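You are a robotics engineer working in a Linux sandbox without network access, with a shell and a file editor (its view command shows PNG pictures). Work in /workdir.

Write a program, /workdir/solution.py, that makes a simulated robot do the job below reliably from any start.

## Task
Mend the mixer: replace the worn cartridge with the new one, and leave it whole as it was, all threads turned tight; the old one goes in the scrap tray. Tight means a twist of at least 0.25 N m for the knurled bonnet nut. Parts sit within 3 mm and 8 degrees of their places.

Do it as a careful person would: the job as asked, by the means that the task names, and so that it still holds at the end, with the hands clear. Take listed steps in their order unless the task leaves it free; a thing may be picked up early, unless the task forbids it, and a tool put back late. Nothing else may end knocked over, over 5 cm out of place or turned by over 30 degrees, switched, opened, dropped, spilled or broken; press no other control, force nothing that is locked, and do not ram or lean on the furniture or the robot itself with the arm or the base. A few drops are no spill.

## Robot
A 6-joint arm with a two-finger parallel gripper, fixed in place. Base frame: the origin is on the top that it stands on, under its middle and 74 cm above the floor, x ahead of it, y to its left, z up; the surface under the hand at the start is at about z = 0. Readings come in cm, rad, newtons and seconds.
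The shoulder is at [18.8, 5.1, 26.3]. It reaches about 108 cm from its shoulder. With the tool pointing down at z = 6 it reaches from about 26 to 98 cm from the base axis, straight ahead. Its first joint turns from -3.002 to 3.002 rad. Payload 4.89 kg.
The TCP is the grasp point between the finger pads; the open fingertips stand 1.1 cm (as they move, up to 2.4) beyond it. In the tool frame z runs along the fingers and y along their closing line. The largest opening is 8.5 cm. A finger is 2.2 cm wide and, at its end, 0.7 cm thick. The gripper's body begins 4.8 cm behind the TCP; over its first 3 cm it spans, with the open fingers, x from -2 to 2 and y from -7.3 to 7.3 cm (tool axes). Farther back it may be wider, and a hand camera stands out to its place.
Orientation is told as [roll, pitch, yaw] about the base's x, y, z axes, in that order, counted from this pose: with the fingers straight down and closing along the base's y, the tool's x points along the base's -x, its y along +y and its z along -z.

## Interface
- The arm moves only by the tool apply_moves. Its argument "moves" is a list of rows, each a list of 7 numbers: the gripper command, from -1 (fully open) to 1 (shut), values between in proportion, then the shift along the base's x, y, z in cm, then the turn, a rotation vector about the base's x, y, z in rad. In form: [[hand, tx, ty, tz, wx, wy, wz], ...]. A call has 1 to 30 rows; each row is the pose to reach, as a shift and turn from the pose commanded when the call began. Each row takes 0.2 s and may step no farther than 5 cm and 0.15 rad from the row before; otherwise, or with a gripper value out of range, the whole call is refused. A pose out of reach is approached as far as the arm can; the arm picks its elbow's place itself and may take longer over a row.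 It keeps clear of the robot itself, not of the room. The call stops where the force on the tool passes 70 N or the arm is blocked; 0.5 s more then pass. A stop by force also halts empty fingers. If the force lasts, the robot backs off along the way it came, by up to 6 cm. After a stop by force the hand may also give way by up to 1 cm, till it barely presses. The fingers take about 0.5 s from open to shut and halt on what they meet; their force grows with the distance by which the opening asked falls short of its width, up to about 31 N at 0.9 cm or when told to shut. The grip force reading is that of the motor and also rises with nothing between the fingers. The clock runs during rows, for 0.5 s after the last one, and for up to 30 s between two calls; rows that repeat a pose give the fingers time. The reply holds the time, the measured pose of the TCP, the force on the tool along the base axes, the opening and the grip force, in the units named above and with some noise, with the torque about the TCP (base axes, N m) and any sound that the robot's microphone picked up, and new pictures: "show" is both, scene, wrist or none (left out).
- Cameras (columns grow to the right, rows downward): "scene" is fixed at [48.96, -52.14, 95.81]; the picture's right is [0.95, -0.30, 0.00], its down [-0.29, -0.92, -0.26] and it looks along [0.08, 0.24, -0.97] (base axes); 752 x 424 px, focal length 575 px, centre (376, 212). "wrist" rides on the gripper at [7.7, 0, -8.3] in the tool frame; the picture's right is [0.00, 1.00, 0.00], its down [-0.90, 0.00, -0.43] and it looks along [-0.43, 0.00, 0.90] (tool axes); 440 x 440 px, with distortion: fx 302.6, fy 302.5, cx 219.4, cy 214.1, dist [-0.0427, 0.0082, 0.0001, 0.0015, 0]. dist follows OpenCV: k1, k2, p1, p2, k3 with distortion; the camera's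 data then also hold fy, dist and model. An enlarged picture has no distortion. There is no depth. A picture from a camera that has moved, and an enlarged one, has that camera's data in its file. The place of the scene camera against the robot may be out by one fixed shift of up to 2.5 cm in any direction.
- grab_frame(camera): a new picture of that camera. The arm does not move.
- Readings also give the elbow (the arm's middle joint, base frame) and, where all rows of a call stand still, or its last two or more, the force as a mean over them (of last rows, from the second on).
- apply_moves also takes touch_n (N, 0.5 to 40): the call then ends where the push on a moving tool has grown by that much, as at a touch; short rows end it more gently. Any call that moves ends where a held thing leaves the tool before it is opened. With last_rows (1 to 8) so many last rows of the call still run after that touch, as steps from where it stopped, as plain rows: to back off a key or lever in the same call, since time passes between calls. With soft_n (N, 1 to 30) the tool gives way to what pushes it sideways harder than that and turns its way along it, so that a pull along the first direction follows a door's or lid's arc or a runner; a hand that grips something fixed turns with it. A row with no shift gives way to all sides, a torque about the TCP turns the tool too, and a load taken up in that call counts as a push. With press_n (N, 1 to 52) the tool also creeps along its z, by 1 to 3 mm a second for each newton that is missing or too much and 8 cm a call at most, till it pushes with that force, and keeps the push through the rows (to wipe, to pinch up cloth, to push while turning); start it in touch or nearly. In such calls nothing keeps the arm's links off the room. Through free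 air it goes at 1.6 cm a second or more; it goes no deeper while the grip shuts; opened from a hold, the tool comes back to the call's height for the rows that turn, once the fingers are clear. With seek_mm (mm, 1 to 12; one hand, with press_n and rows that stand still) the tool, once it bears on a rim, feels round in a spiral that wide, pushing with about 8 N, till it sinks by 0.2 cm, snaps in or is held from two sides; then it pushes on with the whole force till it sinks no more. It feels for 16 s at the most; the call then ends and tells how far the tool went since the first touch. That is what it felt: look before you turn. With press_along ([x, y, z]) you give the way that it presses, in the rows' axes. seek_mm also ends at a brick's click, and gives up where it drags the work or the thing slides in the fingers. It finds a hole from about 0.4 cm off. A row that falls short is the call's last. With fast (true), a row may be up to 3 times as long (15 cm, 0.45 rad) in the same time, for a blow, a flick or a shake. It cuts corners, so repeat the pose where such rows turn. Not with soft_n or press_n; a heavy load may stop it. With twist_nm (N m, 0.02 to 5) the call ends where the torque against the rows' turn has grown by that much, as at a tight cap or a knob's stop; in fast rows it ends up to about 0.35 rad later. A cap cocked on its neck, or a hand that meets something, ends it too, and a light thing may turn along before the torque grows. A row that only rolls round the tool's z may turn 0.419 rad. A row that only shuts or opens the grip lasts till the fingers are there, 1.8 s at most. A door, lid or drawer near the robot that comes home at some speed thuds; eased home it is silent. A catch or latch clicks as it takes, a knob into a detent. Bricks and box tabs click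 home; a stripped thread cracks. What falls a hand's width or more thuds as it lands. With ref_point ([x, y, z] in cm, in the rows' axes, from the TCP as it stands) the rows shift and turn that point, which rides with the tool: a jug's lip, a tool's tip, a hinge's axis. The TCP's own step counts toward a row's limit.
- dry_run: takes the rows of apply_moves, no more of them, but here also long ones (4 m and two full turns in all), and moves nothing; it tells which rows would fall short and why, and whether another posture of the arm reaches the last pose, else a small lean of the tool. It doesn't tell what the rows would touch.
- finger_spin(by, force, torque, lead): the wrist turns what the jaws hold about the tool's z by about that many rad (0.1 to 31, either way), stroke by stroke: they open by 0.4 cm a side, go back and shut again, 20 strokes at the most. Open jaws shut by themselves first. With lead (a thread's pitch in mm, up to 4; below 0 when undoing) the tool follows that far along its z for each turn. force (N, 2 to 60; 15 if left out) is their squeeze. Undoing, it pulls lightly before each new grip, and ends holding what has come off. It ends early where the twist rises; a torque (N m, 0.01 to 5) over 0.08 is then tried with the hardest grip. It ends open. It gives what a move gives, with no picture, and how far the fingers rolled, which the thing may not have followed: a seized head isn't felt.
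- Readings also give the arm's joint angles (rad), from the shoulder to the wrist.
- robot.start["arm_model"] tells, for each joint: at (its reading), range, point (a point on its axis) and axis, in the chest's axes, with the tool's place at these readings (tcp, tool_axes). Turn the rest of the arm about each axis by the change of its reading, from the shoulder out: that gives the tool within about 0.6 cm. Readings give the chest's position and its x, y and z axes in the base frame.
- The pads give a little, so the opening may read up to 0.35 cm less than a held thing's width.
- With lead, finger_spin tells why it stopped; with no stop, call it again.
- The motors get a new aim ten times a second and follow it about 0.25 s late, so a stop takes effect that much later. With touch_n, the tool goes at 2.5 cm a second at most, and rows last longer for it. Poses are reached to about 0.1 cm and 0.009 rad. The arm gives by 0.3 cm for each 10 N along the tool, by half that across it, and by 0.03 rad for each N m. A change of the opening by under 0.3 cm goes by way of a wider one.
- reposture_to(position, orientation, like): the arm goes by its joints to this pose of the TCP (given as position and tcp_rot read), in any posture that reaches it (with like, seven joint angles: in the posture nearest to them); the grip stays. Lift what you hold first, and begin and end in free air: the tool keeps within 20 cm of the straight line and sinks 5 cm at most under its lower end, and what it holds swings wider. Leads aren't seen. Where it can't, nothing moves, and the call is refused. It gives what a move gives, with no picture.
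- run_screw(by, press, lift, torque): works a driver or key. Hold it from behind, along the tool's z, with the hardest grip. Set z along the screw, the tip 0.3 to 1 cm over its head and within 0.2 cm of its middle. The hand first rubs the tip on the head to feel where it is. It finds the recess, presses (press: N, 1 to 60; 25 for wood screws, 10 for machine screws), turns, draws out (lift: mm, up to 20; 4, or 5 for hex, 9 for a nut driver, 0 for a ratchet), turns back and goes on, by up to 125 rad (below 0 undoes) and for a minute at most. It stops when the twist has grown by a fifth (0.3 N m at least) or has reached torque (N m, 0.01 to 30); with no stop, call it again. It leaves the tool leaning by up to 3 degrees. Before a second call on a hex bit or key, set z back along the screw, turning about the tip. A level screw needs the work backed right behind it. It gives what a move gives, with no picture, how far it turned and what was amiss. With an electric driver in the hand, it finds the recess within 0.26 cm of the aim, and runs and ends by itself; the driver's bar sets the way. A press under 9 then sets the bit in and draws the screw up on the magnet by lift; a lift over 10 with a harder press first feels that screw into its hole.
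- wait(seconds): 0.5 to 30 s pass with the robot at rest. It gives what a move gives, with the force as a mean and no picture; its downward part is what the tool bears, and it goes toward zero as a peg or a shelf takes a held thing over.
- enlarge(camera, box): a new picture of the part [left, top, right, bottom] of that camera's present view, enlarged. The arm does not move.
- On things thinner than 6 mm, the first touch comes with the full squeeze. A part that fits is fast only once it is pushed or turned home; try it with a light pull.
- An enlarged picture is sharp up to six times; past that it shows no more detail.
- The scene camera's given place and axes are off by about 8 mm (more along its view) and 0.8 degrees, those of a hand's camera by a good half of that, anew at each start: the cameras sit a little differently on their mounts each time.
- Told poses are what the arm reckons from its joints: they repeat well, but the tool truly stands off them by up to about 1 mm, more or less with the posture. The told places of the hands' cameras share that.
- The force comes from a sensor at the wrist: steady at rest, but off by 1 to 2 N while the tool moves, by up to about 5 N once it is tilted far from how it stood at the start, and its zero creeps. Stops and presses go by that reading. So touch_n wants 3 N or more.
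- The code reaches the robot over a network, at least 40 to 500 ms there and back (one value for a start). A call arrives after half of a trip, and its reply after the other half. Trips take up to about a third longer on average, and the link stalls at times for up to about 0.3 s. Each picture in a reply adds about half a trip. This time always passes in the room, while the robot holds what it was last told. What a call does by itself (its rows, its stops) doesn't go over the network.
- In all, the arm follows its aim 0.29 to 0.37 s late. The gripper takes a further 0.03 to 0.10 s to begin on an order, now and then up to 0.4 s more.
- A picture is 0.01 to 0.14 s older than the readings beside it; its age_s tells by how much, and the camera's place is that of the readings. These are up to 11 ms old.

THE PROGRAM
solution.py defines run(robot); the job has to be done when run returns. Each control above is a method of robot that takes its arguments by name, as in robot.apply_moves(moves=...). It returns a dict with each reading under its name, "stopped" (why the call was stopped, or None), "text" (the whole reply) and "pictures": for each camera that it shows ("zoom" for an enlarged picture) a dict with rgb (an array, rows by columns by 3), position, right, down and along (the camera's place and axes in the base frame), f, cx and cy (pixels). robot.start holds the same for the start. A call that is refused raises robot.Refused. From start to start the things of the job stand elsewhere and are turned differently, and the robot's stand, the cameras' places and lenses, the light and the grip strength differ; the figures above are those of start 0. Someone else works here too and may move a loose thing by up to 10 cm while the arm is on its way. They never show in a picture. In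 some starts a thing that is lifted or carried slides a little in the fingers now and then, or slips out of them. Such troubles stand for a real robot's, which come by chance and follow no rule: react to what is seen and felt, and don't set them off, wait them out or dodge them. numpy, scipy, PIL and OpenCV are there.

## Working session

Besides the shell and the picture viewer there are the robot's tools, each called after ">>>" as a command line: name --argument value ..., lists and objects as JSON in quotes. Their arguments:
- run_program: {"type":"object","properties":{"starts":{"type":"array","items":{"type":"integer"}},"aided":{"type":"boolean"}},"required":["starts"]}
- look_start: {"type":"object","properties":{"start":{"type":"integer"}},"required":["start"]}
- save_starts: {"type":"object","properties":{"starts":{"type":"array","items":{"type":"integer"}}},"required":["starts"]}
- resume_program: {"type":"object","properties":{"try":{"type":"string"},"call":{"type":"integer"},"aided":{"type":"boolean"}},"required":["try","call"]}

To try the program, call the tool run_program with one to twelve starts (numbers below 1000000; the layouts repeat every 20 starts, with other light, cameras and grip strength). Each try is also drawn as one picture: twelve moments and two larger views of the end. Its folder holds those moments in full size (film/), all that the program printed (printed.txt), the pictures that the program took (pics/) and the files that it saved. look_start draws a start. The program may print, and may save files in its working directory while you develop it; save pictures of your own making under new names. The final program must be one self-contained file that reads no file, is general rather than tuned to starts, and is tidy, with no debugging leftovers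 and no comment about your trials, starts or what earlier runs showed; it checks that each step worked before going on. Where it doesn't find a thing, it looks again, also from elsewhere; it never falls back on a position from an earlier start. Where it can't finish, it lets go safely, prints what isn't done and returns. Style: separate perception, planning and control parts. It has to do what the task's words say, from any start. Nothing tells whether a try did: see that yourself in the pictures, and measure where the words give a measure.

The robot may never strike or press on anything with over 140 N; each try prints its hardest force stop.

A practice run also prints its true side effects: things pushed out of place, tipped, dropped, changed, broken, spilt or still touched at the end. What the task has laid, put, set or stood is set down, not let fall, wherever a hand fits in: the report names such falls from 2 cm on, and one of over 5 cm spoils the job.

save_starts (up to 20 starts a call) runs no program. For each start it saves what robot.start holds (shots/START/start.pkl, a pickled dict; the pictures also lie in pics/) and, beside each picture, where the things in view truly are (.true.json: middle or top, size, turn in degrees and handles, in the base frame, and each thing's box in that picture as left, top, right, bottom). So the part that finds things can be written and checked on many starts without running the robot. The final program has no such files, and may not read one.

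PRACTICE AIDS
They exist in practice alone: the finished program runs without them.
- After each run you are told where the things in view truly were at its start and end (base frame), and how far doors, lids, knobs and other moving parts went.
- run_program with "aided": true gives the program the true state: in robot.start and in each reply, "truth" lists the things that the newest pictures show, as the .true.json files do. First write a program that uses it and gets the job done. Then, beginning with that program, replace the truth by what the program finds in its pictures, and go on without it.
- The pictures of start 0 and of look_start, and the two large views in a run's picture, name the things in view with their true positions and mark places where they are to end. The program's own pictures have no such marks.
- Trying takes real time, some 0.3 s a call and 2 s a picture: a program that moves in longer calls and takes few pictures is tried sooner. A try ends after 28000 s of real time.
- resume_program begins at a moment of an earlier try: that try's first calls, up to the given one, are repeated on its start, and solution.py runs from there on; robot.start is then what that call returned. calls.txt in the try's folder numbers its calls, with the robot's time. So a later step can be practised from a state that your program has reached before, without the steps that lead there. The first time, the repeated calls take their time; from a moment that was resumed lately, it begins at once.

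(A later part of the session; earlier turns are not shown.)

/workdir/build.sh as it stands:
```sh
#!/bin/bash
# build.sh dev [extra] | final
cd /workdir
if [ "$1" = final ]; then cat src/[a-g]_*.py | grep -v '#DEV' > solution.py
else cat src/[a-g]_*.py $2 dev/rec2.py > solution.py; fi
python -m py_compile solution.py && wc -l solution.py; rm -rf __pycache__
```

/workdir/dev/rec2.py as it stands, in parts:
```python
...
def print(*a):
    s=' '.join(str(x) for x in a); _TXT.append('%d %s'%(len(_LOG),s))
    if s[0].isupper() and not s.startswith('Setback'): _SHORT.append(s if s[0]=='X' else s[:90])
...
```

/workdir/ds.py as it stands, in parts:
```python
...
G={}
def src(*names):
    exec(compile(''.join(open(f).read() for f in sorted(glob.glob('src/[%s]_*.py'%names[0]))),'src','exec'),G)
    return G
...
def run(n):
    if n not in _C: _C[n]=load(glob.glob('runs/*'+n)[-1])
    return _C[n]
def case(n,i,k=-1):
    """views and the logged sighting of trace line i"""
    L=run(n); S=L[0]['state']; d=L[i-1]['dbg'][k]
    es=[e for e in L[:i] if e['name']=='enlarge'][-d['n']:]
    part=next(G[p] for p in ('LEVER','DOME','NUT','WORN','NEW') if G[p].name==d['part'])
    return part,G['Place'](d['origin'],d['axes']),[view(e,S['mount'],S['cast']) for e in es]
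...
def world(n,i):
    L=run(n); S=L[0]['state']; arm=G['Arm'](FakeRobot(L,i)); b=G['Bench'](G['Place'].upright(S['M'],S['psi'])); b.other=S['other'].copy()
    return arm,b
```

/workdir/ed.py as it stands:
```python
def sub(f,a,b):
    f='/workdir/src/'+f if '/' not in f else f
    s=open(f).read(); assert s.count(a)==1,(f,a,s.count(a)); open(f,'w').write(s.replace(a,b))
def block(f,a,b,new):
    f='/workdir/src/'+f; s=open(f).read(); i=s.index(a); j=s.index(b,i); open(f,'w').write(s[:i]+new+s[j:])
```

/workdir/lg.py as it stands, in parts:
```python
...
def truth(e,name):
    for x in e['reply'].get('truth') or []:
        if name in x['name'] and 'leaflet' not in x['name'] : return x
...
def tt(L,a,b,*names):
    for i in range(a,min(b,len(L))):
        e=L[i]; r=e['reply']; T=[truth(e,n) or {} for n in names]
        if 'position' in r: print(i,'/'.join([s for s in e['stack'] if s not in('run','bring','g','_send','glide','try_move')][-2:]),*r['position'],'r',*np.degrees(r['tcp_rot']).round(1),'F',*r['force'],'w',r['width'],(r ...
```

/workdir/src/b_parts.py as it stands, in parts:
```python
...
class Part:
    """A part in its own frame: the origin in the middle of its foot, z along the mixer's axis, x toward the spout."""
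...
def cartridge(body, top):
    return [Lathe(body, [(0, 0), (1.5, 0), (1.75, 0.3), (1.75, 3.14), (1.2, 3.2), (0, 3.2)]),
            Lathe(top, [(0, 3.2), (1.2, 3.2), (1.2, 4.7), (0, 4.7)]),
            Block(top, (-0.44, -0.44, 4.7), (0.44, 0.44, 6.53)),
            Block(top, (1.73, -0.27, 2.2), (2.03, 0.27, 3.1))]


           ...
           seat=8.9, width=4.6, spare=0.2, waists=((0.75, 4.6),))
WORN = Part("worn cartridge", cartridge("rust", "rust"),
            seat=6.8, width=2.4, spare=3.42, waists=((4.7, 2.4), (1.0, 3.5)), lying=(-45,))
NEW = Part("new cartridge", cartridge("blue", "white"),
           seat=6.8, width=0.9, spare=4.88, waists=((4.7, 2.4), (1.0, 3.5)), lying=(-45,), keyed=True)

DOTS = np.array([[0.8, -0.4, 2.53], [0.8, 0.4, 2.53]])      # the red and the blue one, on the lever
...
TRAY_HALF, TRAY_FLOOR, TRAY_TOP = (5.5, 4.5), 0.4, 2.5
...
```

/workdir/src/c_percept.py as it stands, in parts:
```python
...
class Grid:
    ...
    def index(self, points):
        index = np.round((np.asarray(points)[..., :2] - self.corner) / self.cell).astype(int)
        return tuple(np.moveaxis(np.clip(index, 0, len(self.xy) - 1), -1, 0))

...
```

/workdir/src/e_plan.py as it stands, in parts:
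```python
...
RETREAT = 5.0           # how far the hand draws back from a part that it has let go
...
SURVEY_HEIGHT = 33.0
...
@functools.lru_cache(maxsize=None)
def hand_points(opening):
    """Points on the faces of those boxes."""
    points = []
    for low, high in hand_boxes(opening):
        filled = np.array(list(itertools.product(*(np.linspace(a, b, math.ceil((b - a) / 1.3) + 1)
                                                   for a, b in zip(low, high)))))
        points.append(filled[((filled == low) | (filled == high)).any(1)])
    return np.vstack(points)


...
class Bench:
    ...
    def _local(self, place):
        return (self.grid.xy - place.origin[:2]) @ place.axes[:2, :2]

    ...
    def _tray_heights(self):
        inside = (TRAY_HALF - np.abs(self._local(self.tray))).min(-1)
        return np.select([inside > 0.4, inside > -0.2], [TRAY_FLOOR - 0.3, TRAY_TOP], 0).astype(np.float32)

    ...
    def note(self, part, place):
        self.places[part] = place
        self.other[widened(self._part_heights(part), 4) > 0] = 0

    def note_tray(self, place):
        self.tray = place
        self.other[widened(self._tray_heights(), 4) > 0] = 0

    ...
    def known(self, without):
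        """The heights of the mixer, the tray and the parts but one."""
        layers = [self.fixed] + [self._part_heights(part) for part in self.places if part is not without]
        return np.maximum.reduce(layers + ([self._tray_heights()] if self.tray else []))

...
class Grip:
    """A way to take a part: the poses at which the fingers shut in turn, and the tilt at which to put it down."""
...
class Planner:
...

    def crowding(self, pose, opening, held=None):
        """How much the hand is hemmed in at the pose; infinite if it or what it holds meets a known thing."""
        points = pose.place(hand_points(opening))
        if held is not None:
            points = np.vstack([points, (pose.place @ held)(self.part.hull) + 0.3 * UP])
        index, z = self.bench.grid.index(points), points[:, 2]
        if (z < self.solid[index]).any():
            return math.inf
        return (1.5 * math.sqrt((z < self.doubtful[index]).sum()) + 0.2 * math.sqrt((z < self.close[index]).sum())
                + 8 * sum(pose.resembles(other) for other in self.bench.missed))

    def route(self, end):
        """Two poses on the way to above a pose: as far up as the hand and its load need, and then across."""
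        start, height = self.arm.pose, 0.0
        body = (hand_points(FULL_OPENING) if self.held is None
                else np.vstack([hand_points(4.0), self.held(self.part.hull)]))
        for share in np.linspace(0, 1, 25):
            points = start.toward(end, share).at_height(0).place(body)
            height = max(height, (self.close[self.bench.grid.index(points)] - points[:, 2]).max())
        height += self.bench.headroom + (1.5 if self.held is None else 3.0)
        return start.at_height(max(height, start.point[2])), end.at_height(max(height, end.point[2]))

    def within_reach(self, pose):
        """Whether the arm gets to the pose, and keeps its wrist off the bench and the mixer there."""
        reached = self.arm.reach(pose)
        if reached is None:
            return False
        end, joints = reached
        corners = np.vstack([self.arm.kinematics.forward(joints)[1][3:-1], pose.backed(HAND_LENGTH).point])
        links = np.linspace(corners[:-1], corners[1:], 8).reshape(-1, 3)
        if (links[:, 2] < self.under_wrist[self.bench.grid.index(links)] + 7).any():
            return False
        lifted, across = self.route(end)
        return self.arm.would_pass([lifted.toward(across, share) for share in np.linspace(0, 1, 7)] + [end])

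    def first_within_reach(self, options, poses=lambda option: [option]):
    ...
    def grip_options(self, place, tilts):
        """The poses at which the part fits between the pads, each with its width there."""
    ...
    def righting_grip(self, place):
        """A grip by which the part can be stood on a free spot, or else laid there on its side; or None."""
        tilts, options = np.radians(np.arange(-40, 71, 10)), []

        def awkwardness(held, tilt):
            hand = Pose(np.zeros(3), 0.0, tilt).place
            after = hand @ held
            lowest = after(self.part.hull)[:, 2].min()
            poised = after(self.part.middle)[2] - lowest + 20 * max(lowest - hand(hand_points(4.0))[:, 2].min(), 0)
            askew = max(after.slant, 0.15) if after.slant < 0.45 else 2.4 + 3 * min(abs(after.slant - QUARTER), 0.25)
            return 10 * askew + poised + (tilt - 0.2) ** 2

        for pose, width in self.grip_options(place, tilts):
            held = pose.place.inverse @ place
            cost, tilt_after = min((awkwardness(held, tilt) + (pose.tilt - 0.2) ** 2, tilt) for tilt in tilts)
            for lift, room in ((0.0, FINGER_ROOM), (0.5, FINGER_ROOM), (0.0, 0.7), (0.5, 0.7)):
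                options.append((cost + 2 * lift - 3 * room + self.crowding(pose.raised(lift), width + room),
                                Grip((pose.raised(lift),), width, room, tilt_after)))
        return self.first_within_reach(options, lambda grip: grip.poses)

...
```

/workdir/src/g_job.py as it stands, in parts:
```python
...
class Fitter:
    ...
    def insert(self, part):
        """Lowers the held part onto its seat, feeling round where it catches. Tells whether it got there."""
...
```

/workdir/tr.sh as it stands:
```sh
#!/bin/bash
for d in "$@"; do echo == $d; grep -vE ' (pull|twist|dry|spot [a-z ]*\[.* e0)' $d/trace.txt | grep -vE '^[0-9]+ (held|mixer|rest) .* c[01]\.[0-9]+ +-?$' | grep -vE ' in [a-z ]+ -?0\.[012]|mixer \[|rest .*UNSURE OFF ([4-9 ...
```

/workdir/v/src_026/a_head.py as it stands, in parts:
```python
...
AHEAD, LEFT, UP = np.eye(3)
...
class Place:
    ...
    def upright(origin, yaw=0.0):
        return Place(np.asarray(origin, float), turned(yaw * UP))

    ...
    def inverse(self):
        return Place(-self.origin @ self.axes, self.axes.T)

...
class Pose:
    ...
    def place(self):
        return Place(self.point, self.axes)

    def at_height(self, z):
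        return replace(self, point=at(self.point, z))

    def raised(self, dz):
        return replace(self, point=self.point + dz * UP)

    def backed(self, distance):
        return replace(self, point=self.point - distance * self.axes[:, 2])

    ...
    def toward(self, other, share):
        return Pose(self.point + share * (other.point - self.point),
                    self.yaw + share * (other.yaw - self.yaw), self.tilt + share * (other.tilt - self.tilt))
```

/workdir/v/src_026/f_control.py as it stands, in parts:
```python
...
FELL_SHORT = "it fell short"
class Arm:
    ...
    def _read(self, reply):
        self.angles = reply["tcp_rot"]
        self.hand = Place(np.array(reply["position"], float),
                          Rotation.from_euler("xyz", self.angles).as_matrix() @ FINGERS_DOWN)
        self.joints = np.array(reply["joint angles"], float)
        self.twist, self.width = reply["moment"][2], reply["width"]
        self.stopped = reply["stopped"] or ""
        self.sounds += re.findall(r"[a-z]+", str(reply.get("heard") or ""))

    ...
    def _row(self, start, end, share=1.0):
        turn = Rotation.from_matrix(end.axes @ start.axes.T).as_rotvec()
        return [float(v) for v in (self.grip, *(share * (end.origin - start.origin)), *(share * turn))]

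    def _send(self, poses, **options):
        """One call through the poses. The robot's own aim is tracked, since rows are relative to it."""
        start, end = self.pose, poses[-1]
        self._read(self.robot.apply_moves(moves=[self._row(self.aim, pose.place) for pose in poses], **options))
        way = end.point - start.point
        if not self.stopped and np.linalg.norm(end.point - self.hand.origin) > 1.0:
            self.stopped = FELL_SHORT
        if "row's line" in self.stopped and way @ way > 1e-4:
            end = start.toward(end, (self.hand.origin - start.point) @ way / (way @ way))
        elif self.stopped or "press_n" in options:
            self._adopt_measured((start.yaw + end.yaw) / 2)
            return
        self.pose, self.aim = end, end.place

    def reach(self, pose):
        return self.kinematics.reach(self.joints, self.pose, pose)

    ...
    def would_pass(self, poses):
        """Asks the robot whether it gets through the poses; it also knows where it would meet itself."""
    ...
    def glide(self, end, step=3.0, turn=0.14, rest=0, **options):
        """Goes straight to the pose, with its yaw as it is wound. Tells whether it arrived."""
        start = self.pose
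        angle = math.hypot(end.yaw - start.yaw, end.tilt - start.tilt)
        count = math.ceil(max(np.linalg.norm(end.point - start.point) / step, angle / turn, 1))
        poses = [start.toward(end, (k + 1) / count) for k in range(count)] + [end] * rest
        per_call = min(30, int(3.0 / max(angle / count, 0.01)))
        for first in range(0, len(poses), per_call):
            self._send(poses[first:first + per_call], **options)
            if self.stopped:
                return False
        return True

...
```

View /workdir/v/u153.png

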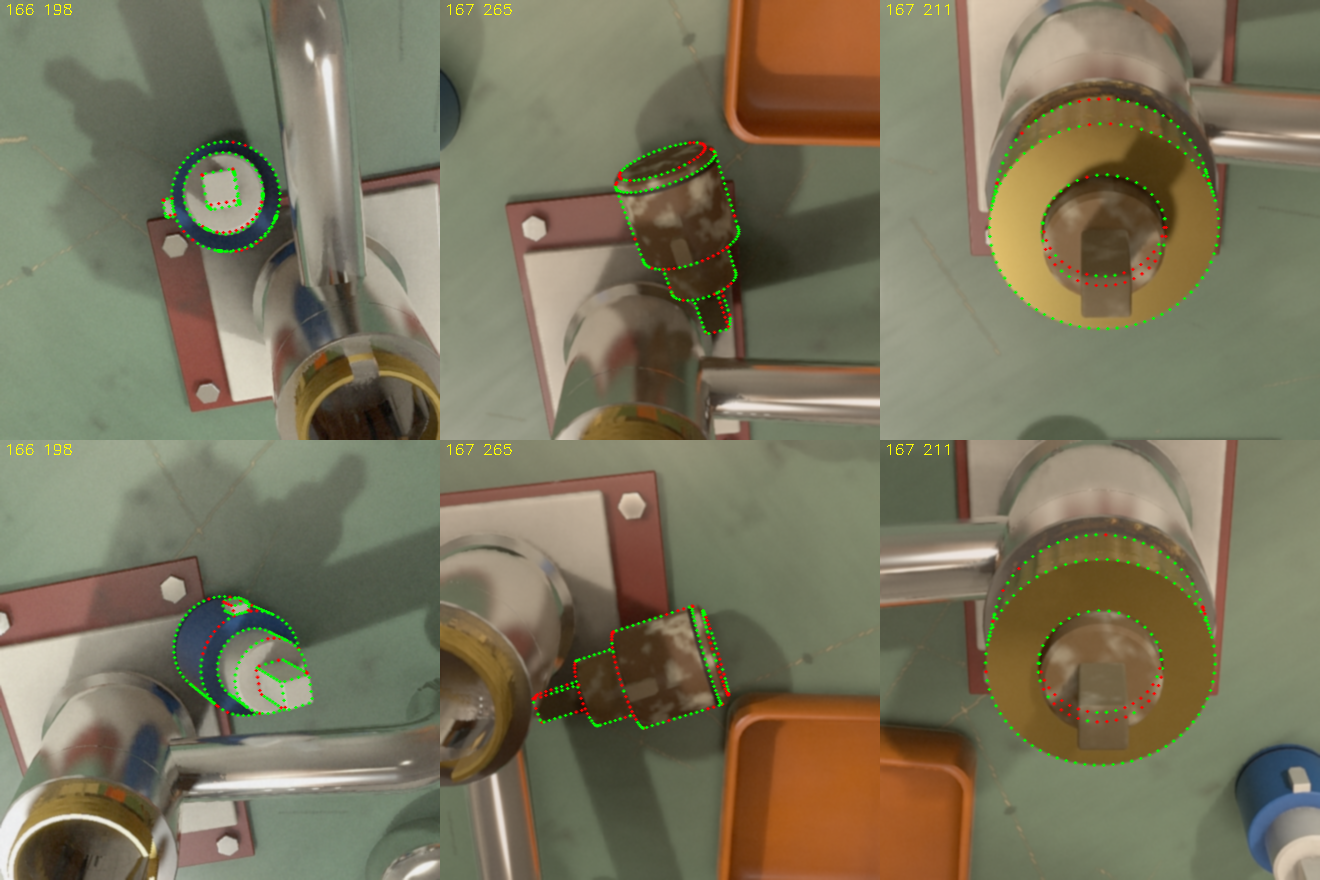

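```bash
cd /workdir && cat > t.py <<'E'
from ds import *
src('a-g'); G['print']=lambda *a:None
for n,i in (('037_start166',198),('037_start167',265)):
    arm,b=world(n,i); p,pl,vs=case(n,i); pl=G['settled'](p,pl); b.places.clear(); b.note(p,pl); S=run(n)[0]['state']
    t=truth(run(n)[i-1],'tray') or truth(run(n)[0],'tray'); b.note_tray(G['Place'].upright([*t['centre'][:2],0] if 'centre' in t else [*t['top'][:2],0],math.radians(t['yaw'])))
    P=G['Planner'](b,arm,p,None); print(n,'known differs',((S['known']-b.known(None))>.5).sum())
    tilts=np.radians(np.arange(-40,71,10)); Pose=G['Pose']; hp=G['hand_points']
    for pose,w in P.grip_options(pl,tilts):
        pts=pose.raised(.5).place(hp(w+.7)); bad=pts[pts[:,2]<P.solid[b.grid.index(pts)]]
        print(round(math.degrees(pose.yaw-b.mixer.yaw))%360,round(math.degrees(pose.tilt)),w,'crowd %.1f'%P.crowding(pose.raised(.5),w+.7),P.within_reach(pose),len(bad),b.mixer.inverse(bad[:2]).round(1).tolist())
E
python t.py
```

```text
037_start166 known differs 338
180 -40 0.9 crowd inf True 7 [[6.7, 1.4, 7.1], [5.9, 1.4, 6.1]]
180 -30 0.9 crowd inf True 7 [[6.6, 1.4, 7.0], [6.0, 1.4, 5.9]]
180 -20 0.9 crowd inf True 4 [[6.5, 1.4, 6.9], [6.1, 1.4, 5.8]]
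180 -10 0.9 crowd inf True 4 [[6.5, 1.4, 6.8], [6.2, 1.4, 5.6]]
180 70 0.9 crowd inf False 91 [[3.2, 1.4, 6.7], [4.4, 1.4, 6.2]]
0 10 0.9 crowd inf True 4 [[7.5, 1.4, 6.6], [7.3, 1.4, 5.4]]
0 20 0.9 crowd inf True 4 [[7.6, 1.4, 6.6], [7.1, 1.4, 5.4]]
0 30 0.9 crowd inf True 7 [[7.6, 1.4, 6.5], [6.9, 1.4, 5.4]]
0 40 0.9 crowd inf True 7 [[7.5, 1.4, 6.4], [6.7, 1.4, 5.4]]
0 50 0.9 crowd inf True 8 [[8.4, 1.4, 7.0], [7.4, 1.4, 6.2]]
037_start167 known differs 297
283 -10 2.4 crowd inf True 51 [[0.6, 2.0, 5.7], [0.7, 1.8, 4.4]]
283 0 2.4 crowd inf True 69 [[0.8, 1.5, 5.5], [0.8, 1.5, 4.3]]
283 10 2.4 crowd inf True 88 [[5.4, 1.6, 6.0], [5.4, 1.8, 4.8]]
283 20 2.4 crowd inf True 108 [[4.8, 1.4, 5.0], [5.6, 1.6, 5.0]]
283 30 2.4 crowd inf True 122 [[4.9, 1.0, 4.6], [5.6, 1.2, 4.6]]
283 40 2.4 crowd inf True 133 [[4.9, 0.7, 4.1], [5.7, 0.9, 4.1]]
283 50 2.4 crowd inf True 137 [[5.0, 0.4, 3.6], [4.8, 1.4, 2.8]]
283 60 2.4 crowd inf True 130 [[5.0, 0.3, 3.1], [4.8, 1.4, 2.4]]
283 70 2.4 crowd inf True 112 [[5.0, 0.3, 2.5], [4.8, 1.4, 2.1]]
283 -40 3.5 crowd inf False 4 [[3.8, 8.3, 2.3], [3.9, 7.5, 1.3]]
283 -30 3.5 crowd inf True 2 [[3.9, 7.7, 1.4], [4.7, 7.9, 1.4]]
283 -20 3.5 crowd inf True 3 [[4.9, 7.1, 1.9], [3.8, 7.9, 1.5]]
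283 -10 3.5 crowd inf True 3 [[4.8, 7.2, 1.9], [3.8, 8.1, 1.7]]
283 0 3.5 crowd inf True 3 [[4.8, 7.3, 1.9], [3.8, 8.2, 1.9]]
283 10 3.5 crowd inf True 8 [[4.0, 7.3, 1.9], [4.8, 7.4, 1.9]]
283 20 3.5 crowd inf True 29 [[4.0, 7.4, 1.9], [4.7, 7.6, 1.9]]
283 30 3.5 crowd inf True 55 [[3.9, 7.5, 2.0], [4.7, 7.7, 2.0]]
283 40 3.5 crowd inf True 86 [[3.9, 7.6, 2.0], [4.7, 7.8, 2.0]]
283 50 3.5 crowd inf True 137 [[4.8, 7.2, 1.3], [3.9, 7.7, 2.1]]
283 60 3.5 crowd inf True 162 [[4.0, 7.2, 1.3], [4.8, 7.4, 1.3]]
283 70 3.5 crowd inf True 194 [[4.0, 7.4, 1.3], [4.7, 7.6, 1.3]]
103 -40 2.4 crowd inf True 133 [[1.5, 1.6, 5.5], [1.4, 2.4, 4.6]]
103 -30 2.4 crowd inf True 122 [[1.4, 2.2, 5.7], [1.3, 2.8, 4.6]]
103 -20 2.4 crowd inf True 108 [[1.3, 2.7, 5.7], [0.5, 2.5, 5.7]]
103 -10 2.4 crowd inf True 88 [[0.4, 3.1, 5.7], [1.4, 2.2, 5.5]]
103 0 2.4 crowd inf True 69 [[1.3, 2.7, 5.5], [1.3, 2.7, 4.3]]
103 10 2.4 crowd inf True 51 [[1.2, 3.0, 4.3], [1.3, 2.8, 3.0]]
103 -40 3.5 crowd inf True 92 [[-0.2, 3.3, 4.2], [-0.1, 3.1, 8.3]]
103 -30 3.5 crowd inf True 62 [[0.0, 2.6, 7.8], [-0.1, 3.2, 6.7]]
103 -20 3.5 crowd inf True 36 [[0.0, 2.7, 8.0], [-0.1, 3.1, 6.9]]
103 -10 3.5 crowd inf True 8 [[4.5, 8.5, 2.1], [3.8, 8.3, 2.1]]
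103 0 3.5 crowd inf True 3 [[4.6, 8.4, 1.9], [3.8, 8.2, 1.9]]
103 10 3.5 crowd inf True 3 [[4.6, 8.3, 1.7], [3.8, 8.1, 1.7]]
103 20 3.5 crowd inf True 3 [[4.6, 8.1, 1.5], [3.8, 7.9, 1.5]]
103 30 3.5 crowd inf True 2 [[4.7, 7.9, 1.4], [3.9, 7.7, 1.4]]
103 40 3.5 crowd inf False 4 [[4.5, 8.5, 2.3], [4.7, 7.7, 1.3]]
103 50 3.5 crowd inf False 5 [[4.5, 8.4, 2.1], [4.8, 7.5, 1.3]]
103 60 3.5 crowd inf False 4 [[4.6, 8.3, 1.9], [4.8, 7.3, 1.3]]
103 70 3.5 crowd inf False 10 [[4.3, 9.4, 2.2], [4.6, 8.2, 1.7]]
```

```bash
cd /workdir && python - <<'E'
from ed import *
block('e_plan.py','    def crowding(','    def route(','''    def crowding(self, pose, opening, held=None, snug=False):
        """How much the hand is hemmed in at the pose.

        It is infinite if the hand or what it holds meets a known thing or, unless a snug fit will do, nearly does so.
        """
        points = pose.place(hand_points(opening))
        if held is not None:
            points = np.vstack([points, (pose.place @ held)(self.part.hull) + 0.3 * UP])
        index = self.bench.grid.index(points)
        meets, grazes, doubtful, close = (math.sqrt((points[:, 2] < heights[index]).sum())
                                          for heights in (self.known, self.solid, self.doubtful, self.close))
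        if meets or (grazes and not snug):
            return math.inf
        return 25 * grazes + 1.5 * doubtful + 0.2 * close + 8 * sum(map(pose.resembles, self.bench.missed))

''')
sub('e_plan.py','''                options.append((cost + 2 * lift - 3 * room + self.crowding(pose.raised(lift), width + room),
                                Grip((pose.raised(lift),), width, room, tilt_after)))
''','''                crowded = self.crowding(pose.raised(lift), width + room, snug=True)
                grip = Grip((pose.raised(lift),), width, room, tilt_after)
                options.append((cost + 2 * lift - 3 * room + crowded, grip))
''')
sub('e_plan.py','''        """Whether the arm gets to the pose, and keeps its wrist off the bench and the mixer there."""''','''        """Whether the arm gets to the pose and away again, and keeps its wrist off the bench and the mixer there."""''')
sub('e_plan.py','''        return self.arm.would_pass([lifted.toward(across, share) for share in np.linspace(0, 1, 7)] + [end])
''','''        way_in = [lifted.toward(across, share) for share in np.linspace(0, 1, 7)] + [end.raised(-0.8)]
        return self.arm.would_pass(way_in + [end.backed(RETREAT), end.backed(RETREAT).at_height(SURVEY_HEIGHT)])
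''')
sub('f_control.py','''        self.stopped = reply["stopped"] or ""
''','''        self.stopped = reply["stopped"] or (FELL_SHORT if "out of reach" in reply["text"] else "")
''')
sub('f_control.py','''    def reach(self, pose):''','''    def _straighten(self, allowed):
        """Takes out a lean that a stop has left, if it is more than a move can take out as it begins."""
        lean = math.hypot(*self._row(self.aim, self.pose.place)[4:])
        if lean > allowed:
            shares = np.linspace(0, 1, math.ceil(lean / 0.1) + 1)[1:]
            self._read(self.robot.apply_moves(moves=[self._row(self.aim, self.pose.place, share) for share in shares]))
            self.aim = self.pose.place

    def reach(self, pose):''')
sub('f_control.py','''        per_call = min(30, int(3.0 / max(angle / count, 0.01)))
''','''        per_call = min(30, int(3.0 / max(angle / count, 0.01)))
        self._straighten(max(0.148 - angle / count, 0.008))
''')
E
python - <<'E'
import sys; sys.path.insert(0,'/workdir')
from ds import *
L=run('037_start161'); print(repr(L[0]['reply'].get('text'))[:300], 'out of reach' in L[0]['reply']['text'], L[0]['reply'].keys())
print([ (e['name'],'text' in e['reply']) for e in L if e['name']=='wait'][:1])
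E
grep -E "^(77|78|197|198|264|265|421|422) " runs/037_start16[1678]/calls.txt
python mkres.py 037_start161:77:0 037_start166:197:4 037_start167:264:3 037_start168:415:7; ./build.sh dev dev/res.py
```

```text
'time: 0.0\nposition: [49.42, -35.06, 40.98]\ntcp_rot: [0.0, 0.0, 0.0]\nforce: [0.0, 0.0, 0.0]\nmoment: [0.0, 0.0, 0.0]\nwidth: 8.52\nfinger_force: 0.0\njoint angles: [-0.922, 0.12, 0.0, 1.534, 1.655, 1.571, -0.923]\nelbow: [9.59, -3.6, 68.5]\nchest position: [-0.01, 0.01, 26.3]\nchest axes: [[1.0,  False dict_keys(['stopped', 'text', 'time', 'position', 'tcp_rot', 'force', 'moment', 'width', 'finger_force', 'joint angles', 'elbow', 'chest position', 'chest axes', 'truth', 'pictures', 'arm_model'])
[('wait', True)]
runs/037_start161/calls.txt:77 123.7 s enlarge
runs/037_start161/calls.txt:78 129.8 s dry_run
runs/037_start166/calls.txt:77 115.3 s apply_moves
runs/037_start166/calls.txt:78 116.3 s apply_moves
runs/037_start166/calls.txt:197 395.9 s enlarge
runs/037_start166/calls.txt:198 417.3 s apply_moves
runs/037_start167/calls.txt:77 128.2 s apply_moves
runs/037_start167/calls.txt:78 129.5 s apply_moves
runs/037_start167/calls.txt:197 361.9 s apply_moves
runs/037_start167/calls.txt:198 362.2 s enlarge
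runs/037_start167/calls.txt:264 511.7 s enlarge
runs/037_start167/calls.txt:265 527.1 s apply_moves
runs/037_start168/calls.txt:77 118.6 s dry_run
runs/037_start168/calls.txt:78 119.9 s apply_moves
runs/037_start168/calls.txt:197 352.7 s apply_moves
runs/037_start168/calls.txt:198 354.0 s apply_moves
runs/037_start168/calls.txt:264 468.4 s apply_moves
runs/037_start168/calls.txt:265 469.5 s apply_moves
runs/037_start168/calls.txt:421 771.2 s enlarge
runs/037_start168/calls.txt:422 773.1 s dry_run
037_start161 123.6 enlarge
037_start166 395.7 enlarge
037_start167 511.4 enlarge
037_start168 757.1 grab_frame
2020 solution.py
```

```bash
cd /workdir && python - <<'E'
from ed import *
sub('f_control.py','''        self._straighten(max(0.148 - angle / count, 0.008))
''','')
sub('f_control.py','''        start, end = self.pose, poses[-1]
''','''        start, end = self.pose, poses[-1]
        self._straighten(max(0.148 - math.hypot(poses[0].yaw - start.yaw, poses[0].tilt - start.tilt), 0.008))
''')
E
./build.sh dev dev/res.py
```

```text
2020 solution.py
```

>>> resume_program --try "runs/037_start161" --call 77 --aided true

```text
start 161: the program ran to its end; ended at 766 s after 395 calls; force stops 0; side effects: none; picture: runs/038_start161/film.png
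truly, at the start (base frame, cm): new cartridge middle [23.0, -72.1, 3.3], turned 137.0 degrees; chrome dome middle [26.8, -51.0, 10.0], turned -35.0 degrees; mixer lever middle [24.9, -53.7, 12.8], turned -35.0 degrees; scrap tray top [31.8, -76.5, 0.4], turned -90.0 degrees; mixer leaflet middle [53.5, -60.5, 13.3], turned -104.0 degrees; fill valve leaflet middle [54.7, -8.0, 13.3], turned -90.0 degrees
truly, at the end (base frame, cm): chrome dome middle [26.8, -51.0, 10.0], turned -35.0 degrees; mixer lever middle [24.9, -53.7, 12.8], turned -35.0 degrees; worn cartridge middle [31.9, -76.5, 3.7], turned -5.0 degrees; scrap tray top [31.8, -76.5, 0.4], turned -90.0 degrees; mixer leaflet middle [53.5, -60.5, 13.3], turned -104.0 degrees; scrap tray middle [31.8, -76.5, 1.3], turned -90.0 degrees
The mixer is mended. cpu 30
```

>>> resume_program --try "runs/037_start166" --call 197 --aided true

```text
start 166: the program ran to its end; ended at 800 s after 243 calls; force stops 0; side effects: none; picture: runs/039_start166/film.png
truly, at the start (base frame, cm): new cartridge middle [57.8, -32.7, 3.3], turned -174.0 degrees; chrome dome middle [47.9, -24.2, 10.0], turned 10.0 degrees; mixer lever middle [48.5, -27.4, 12.8], turned 10.0 degrees; scrap tray top [69.5, -38.7, 0.4], turned -45.0 degrees; mixer leaflet middle [67.8, -8.0, 13.3], turned -47.0 degrees
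truly, at the end (base frame, cm): chrome dome middle [47.9, -24.2, 10.0], turned 10.0 degrees; mixer lever middle [48.5, -27.4, 12.7], turned 9.0 degrees; worn cartridge middle [69.4, -38.7, 3.7], turned 10.0 degrees; scrap tray top [69.5, -38.7, 0.4], turned -45.0 degrees; mixer leaflet middle [67.8, -8.0, 13.3], turned -47.0 degrees; scrap tray middle [69.5, -38.7, 1.3], turned -45.0 degrees
The mixer is mended. cpu 31
```

>>> resume_program --try "runs/037_start167" --call 264 --aided true

```text
start 167: the program ran to its end; ended at 600 s after 63 calls; force stops 0; side effects: mx worn was dropped, not set down; picture: runs/040_start167/film.png
truly, at the start (base frame, cm): new cartridge middle [63.5, -15.8, 3.3], turned -74.0 degrees; chrome dome middle [55.0, -24.2, 10.0], turned 10.0 degrees; mixer lever middle [55.6, -27.4, 12.8], turned 10.0 degrees; scrap tray top [69.1, -30.8, 0.4], turned 4.0 degrees; scrap tray middle [69.1, -30.8, 1.3], turned 4.0 degrees
truly, at the end (base frame, cm): new cartridge middle [63.5, -15.8, 3.3], turned -74.0 degrees; knurled bonnet nut middle [52.0, -10.2, 0.8], turned 123.0 degrees; chrome dome middle [47.6, -36.7, 1.2], turned 40.0 degrees; mixer lever middle [39.0, -28.1, 1.3], turned 10.0 degrees; worn cartridge middle [59.8, -25.8, 2.3], turned 113.0 degrees; scrap tray top [69.4, -30.8, 0.4], turned 3.0 degrees; scrap tray middle [69.4, -30.8, 1.3], turned 3.0 degrees; mixer leaflet middle [80.3, -7.6, 13.3], turned -41.0 degrees
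Stopped, since the worn cartridge lies where the hand cannot get at it. Not done: put the  cpu 4
```

>>> resume_program --try "runs/037_start168" --call 415 --aided true

```text
start 168: the program ran to its end; ended at 939 s after 100 calls; force stops 0; side effects: none; picture: runs/041_start168/film.png
truly, at the start (base frame, cm): new cartridge middle [39.3, 4.2, 3.3], turned -74.0 degrees; chrome dome middle [40.9, -10.0, 10.0], turned 10.0 degrees; mixer lever middle [41.4, -13.2, 12.8], turned 10.0 degrees; scrap tray top [62.4, -24.5, 0.4], turned -45.0 degrees
truly, at the end (base frame, cm): chrome dome middle [40.9, -10.0, 10.0], turned 10.0 degrees; mixer lever middle [41.4, -13.2, 12.8], turned 10.0 degrees; worn cartridge middle [62.4, -24.5, 3.7], turned 10.0 degrees; scrap tray top [62.4, -24.5, 0.4], turned -45.0 degrees; mixer leaflet middle [67.3, 3.5, 13.3], turned -50.0 degrees; scrap tray middle [62.4, -24.5, 1.3], turned -45.0 degrees
The mixer is mended. cpu 20
```

```bash
cd /workdir && ./tr.sh runs/03[89]_* runs/04[01]_*
```

```text
== runs/038_start161
39 righting 180 [ 15.2 -37.1 3.6] [209. -20. 70.]
69 righting 91 [ 29.7 -34.8 3.4] [210. 0. 70.]
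219 rest worn [ 31.96 -76.28 0.25] yaw -1.6 sl 0.3 e0.65 c0.98 OFF 0.3 true [31.9, -76.5, 3.7] tilt 0
392 The mixer is mended.
== runs/039_start166
34 righting 21 [ 52.1 -30.4 8. ] [280. 20. 0.]
41 way out [ 0.4 -0.9 0.3]
240 The mixer is mended.
== runs/040_start167
33 rest worn [ 62.93 -24.54 2.03] yaw -66.0 sl 91.5 e0.63 c0.98 OFF 0.5 true [59.8, -25.8, 2.3] tilt 90
60 Stopped, since the worn cartridge lies where the hand cannot get at it. Not done: put the worn cartridge in the scrap tray; fit
== runs/041_start168
34 righting 0 [ 17.8 -19.2 2.8] [ 7. 30. 20.]
49 held lever [ 0.1 -0.11 2.82] yaw -179.2 sl 15.1 e0.25 c0.66 UNSURE OFF 5.3 true [41.4, -32.6, 27.1] tilt 90
97 The mixer is mended.
```

```bash
cd /workdir && python - <<'E'
from ed import *
sub('b_parts.py','''WORN = Part("worn cartridge", cartridge("rust", "rust"),
            seat=6.8, width=2.4, spare=3.42, waists=((4.7, 2.4), (1.0, 3.5)), lying=(-45,))
NEW = Part("new cartridge", cartridge("blue", "white"),
           seat=6.8, width=0.9, spare=4.88, waists=((4.7, 2.4), (1.0, 3.5)), lying=(-45,), keyed=True)
''','''WORN = Part("worn cartridge", cartridge("rust", "rust"),
            seat=6.8, width=2.4, spare=3.42, waists=((4.7, 2.4), (2.0, 3.5), (0.8, 3.5)), lying=(-45,))
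NEW = Part("new cartridge", cartridge("blue", "white"),
           seat=6.8, width=0.9, spare=4.88, waists=WORN.waists, lying=(-45,), keyed=True)
''')
sub('e_plan.py','''        inside = (TRAY_HALF - np.abs(self._local(self.tray))).min(-1)
''','''        inside = 1 - np.linalg.norm(np.maximum(np.abs(self._local(self.tray)) - TRAY_HALF + 1, 0), axis=-1)
''')
E
./build.sh dev dev/res.py; python - <<'E'
import sys; sys.path.insert(0,'/workdir')
from ds import *
L=run('041_start168'); tt(L,36,62,'lever')
E
```

```text
2020 solution.py
36 travel/move 17.76 -19.28 21.77 r 0.3 29.9 7.1 F -0.5 2.7 -0.6 w 5.6   (14.1, -20.9, 1.3, -61.0, 0)
37 grasp/<genexpr> 17.77 -19.22 9.95 r 0.3 29.9 7.0 F -0.3 3.0 -0.4 w 5.6   (14.1, -20.9, 1.3, -61.0, 0)
38 grasp/<genexpr> 17.78 -19.24 2.79 r 0.3 29.9 7.0 F 0.1 2.7 -1.0 w 5.6   (14.1, -20.9, 1.3, -61.0, 0)
39 grasp/settle 17.78 -19.24 2.8 r 0.3 29.9 7.0 F -0.4 3.0 -1.1 w 5.6   (14.1, -20.9, 1.3, -61.0, 0)
40 grasp/settle 17.67 -19.28 2.79 r -0.3 29.9 6.7 F 0.3 3.2 -1.4 w 5.6   (14.1, -20.9, 1.3, -61.0, 0)
41 grasp/settle 17.79 -19.25 2.69 r -0.3 29.9 7.2 F -0.5 3.1 -0.7 w 5.6   (14.1, -20.9, 1.3, -61.0, 0)
42 squeeze/fingers 17.79 -19.25 2.68 r -0.3 29.9 7.2 F -0.2 2.6 -0.4 w 3.8   (14.1, -20.9, 1.3, -61.0, 0)
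43 squeeze/fingers 17.81 -19.25 2.71 r -0.3 29.9 7.2 F -0.4 2.9 -1.7 w 3.8   (14.1, -20.9, 1.3, -61.0, 0)
44 pick_up/move 17.76 -19.25 4.24 r -0.3 29.9 7.2 F 0.0 2.7 -2.3 w 3.8   (14.1, -20.9, 2.8, -61.0, 0)
46 travel/move 17.76 -19.22 31.94 r -0.3 29.9 7.2 F -0.3 3.0 -2.3 w 3.72   (16.6, -20.0, 27.2, -81.0, 81)
47 travel/move 42.04 -32.23 31.96 r 0.0 20.2 -22.7 F -0.2 1.8 -2.6 w 3.72   (41.4, -32.6, 27.1, -113.0, 90)
49 park/set_down 42.02 -32.23 17.14 r 0.0 20.2 -22.6 F -0.6 1.8 -1.9 w 3.72   (41.4, -32.6, 12.3, -113.0, 90)
50 park/set_down 42.0 -32.24 10.12 r 0.0 20.2 -22.6 F 0.7 2.1 -0.8 w 3.72  force o  (41.4, -32.7, 5.2, -113.0, 90)
51 release/fingers 42.0 -32.24 10.11 r 0.0 20.2 -22.6 F 0.9 2.3 -0.8 w 5.55   (42.5, -32.5, 5.1, -104.0, 79)
52 release/move 43.58 -32.87 14.85 r 0.0 20.1 -22.6 F -0.1 2.0 -1.5 w 5.55   (46.4, -27.4, 1.3, -133.0, 0)
55 travel/move 38.44 -32.02 18.45 r -0.4 0.0 -22.7 F -0.9 0.3 0.2 w 8.53   (46.4, -27.4, 1.3, -133.0, 0)
57 _close_ups/roll 38.45 -32.02 18.49 r -0.3 0.1 67.3 F -0.6 0.8 -0.8 w 8.53   (46.4, -27.4, 1.3, -133.0, 0)
59 travel/move 41.78 -13.95 32.96 r -0.1 0.4 97.4 F -0.8 0.8 -0.6 w 8.53   (46.4, -27.4, 1.3, -133.0, 0)
61 travel/move 37.31 -10.52 32.97 r -0.3 0.0 7.3 F -0.8 0.4 -0.5 w 8.53   (46.4, -27.4, 1.3, -133.0, 0)
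```

>>> resume_program --try "runs/037_start167" --call 264 --aided true

```text
start 167: the program ran to its end; ended at 1013 s after 271 calls; force stops 0; side effects: none; picture: runs/042_start167/film.png
truly, at the start (base frame, cm): new cartridge middle [63.5, -15.8, 3.3], turned -74.0 degrees; chrome dome middle [55.0, -24.2, 10.0], turned 10.0 degrees; mixer lever middle [55.6, -27.4, 12.8], turned 10.0 degrees; scrap tray top [69.1, -30.8, 0.4], turned 4.0 degrees; scrap tray middle [69.1, -30.8, 1.3], turned 4.0 degrees
truly, at the end (base frame, cm): chrome dome middle [55.0, -24.2, 10.0], turned 10.0 degrees; mixer lever middle [55.5, -27.4, 12.8], turned 10.0 degrees; worn cartridge middle [69.8, -30.9, 3.7], turned 84.0 degrees; scrap tray top [69.4, -30.8, 0.4], turned 3.0 degrees; scrap tray middle [69.4, -30.8, 1.3], turned 3.0 degrees; mixer leaflet middle [80.3, -7.6, 13.3], turned -41.0 degrees
The mixer is mended. cpu 35
```

```bash
cd /workdir && ./tr.sh runs/042_*
```

```text
== runs/042_start167
33 rest worn [ 62.96 -24.56 2.19] yaw -54.6 sl 91.9 e0.69 c0.99 OFF 0.4 true [59.8, -25.8, 2.3] tilt 90
34 righting 92 [ 61.1 -25.3 3.6] [23. 0. 70.]
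42 way out [0.7 0.7 0.3]
48 held worn [-2.14 0.05 1.41] yaw -178.0 sl 21.7 e0.70 c0.94 OFF 0.5 true [43.5, -47.3, 22.2] tilt 20
79 held worn [0. 0.04 6.03] yaw -178.4 sl 0.2 e0.68 c0.99 OFF 0.3 true [69.8, -30.9, 6.4] tilt 0
268 The mixer is mended.
```

```bash
cd /workdir && ./build.sh final && wc -l solution.py && awk 'length>120' solution.py | wc -l && grep -n "_INJ\|_RES\|DEV\|truth\|open(" solution.py | head; python -m pyflakes solution.py 2>&1 | head; cat build.sh
```

```text
1945 solution.py
1945 solution.py
0
python3.13: No module named pyflakes
#!/bin/bash
# build.sh dev [extra] | final
cd /workdir
if [ "$1" = final ]; then cat src/[a-g]_*.py | grep -v '#DEV' > solution.py
else cat src/[a-g]_*.py $2 dev/rec2.py > solution.py; fi
python -m py_compile solution.py && wc -l solution.py; rm -rf __pycache__
```

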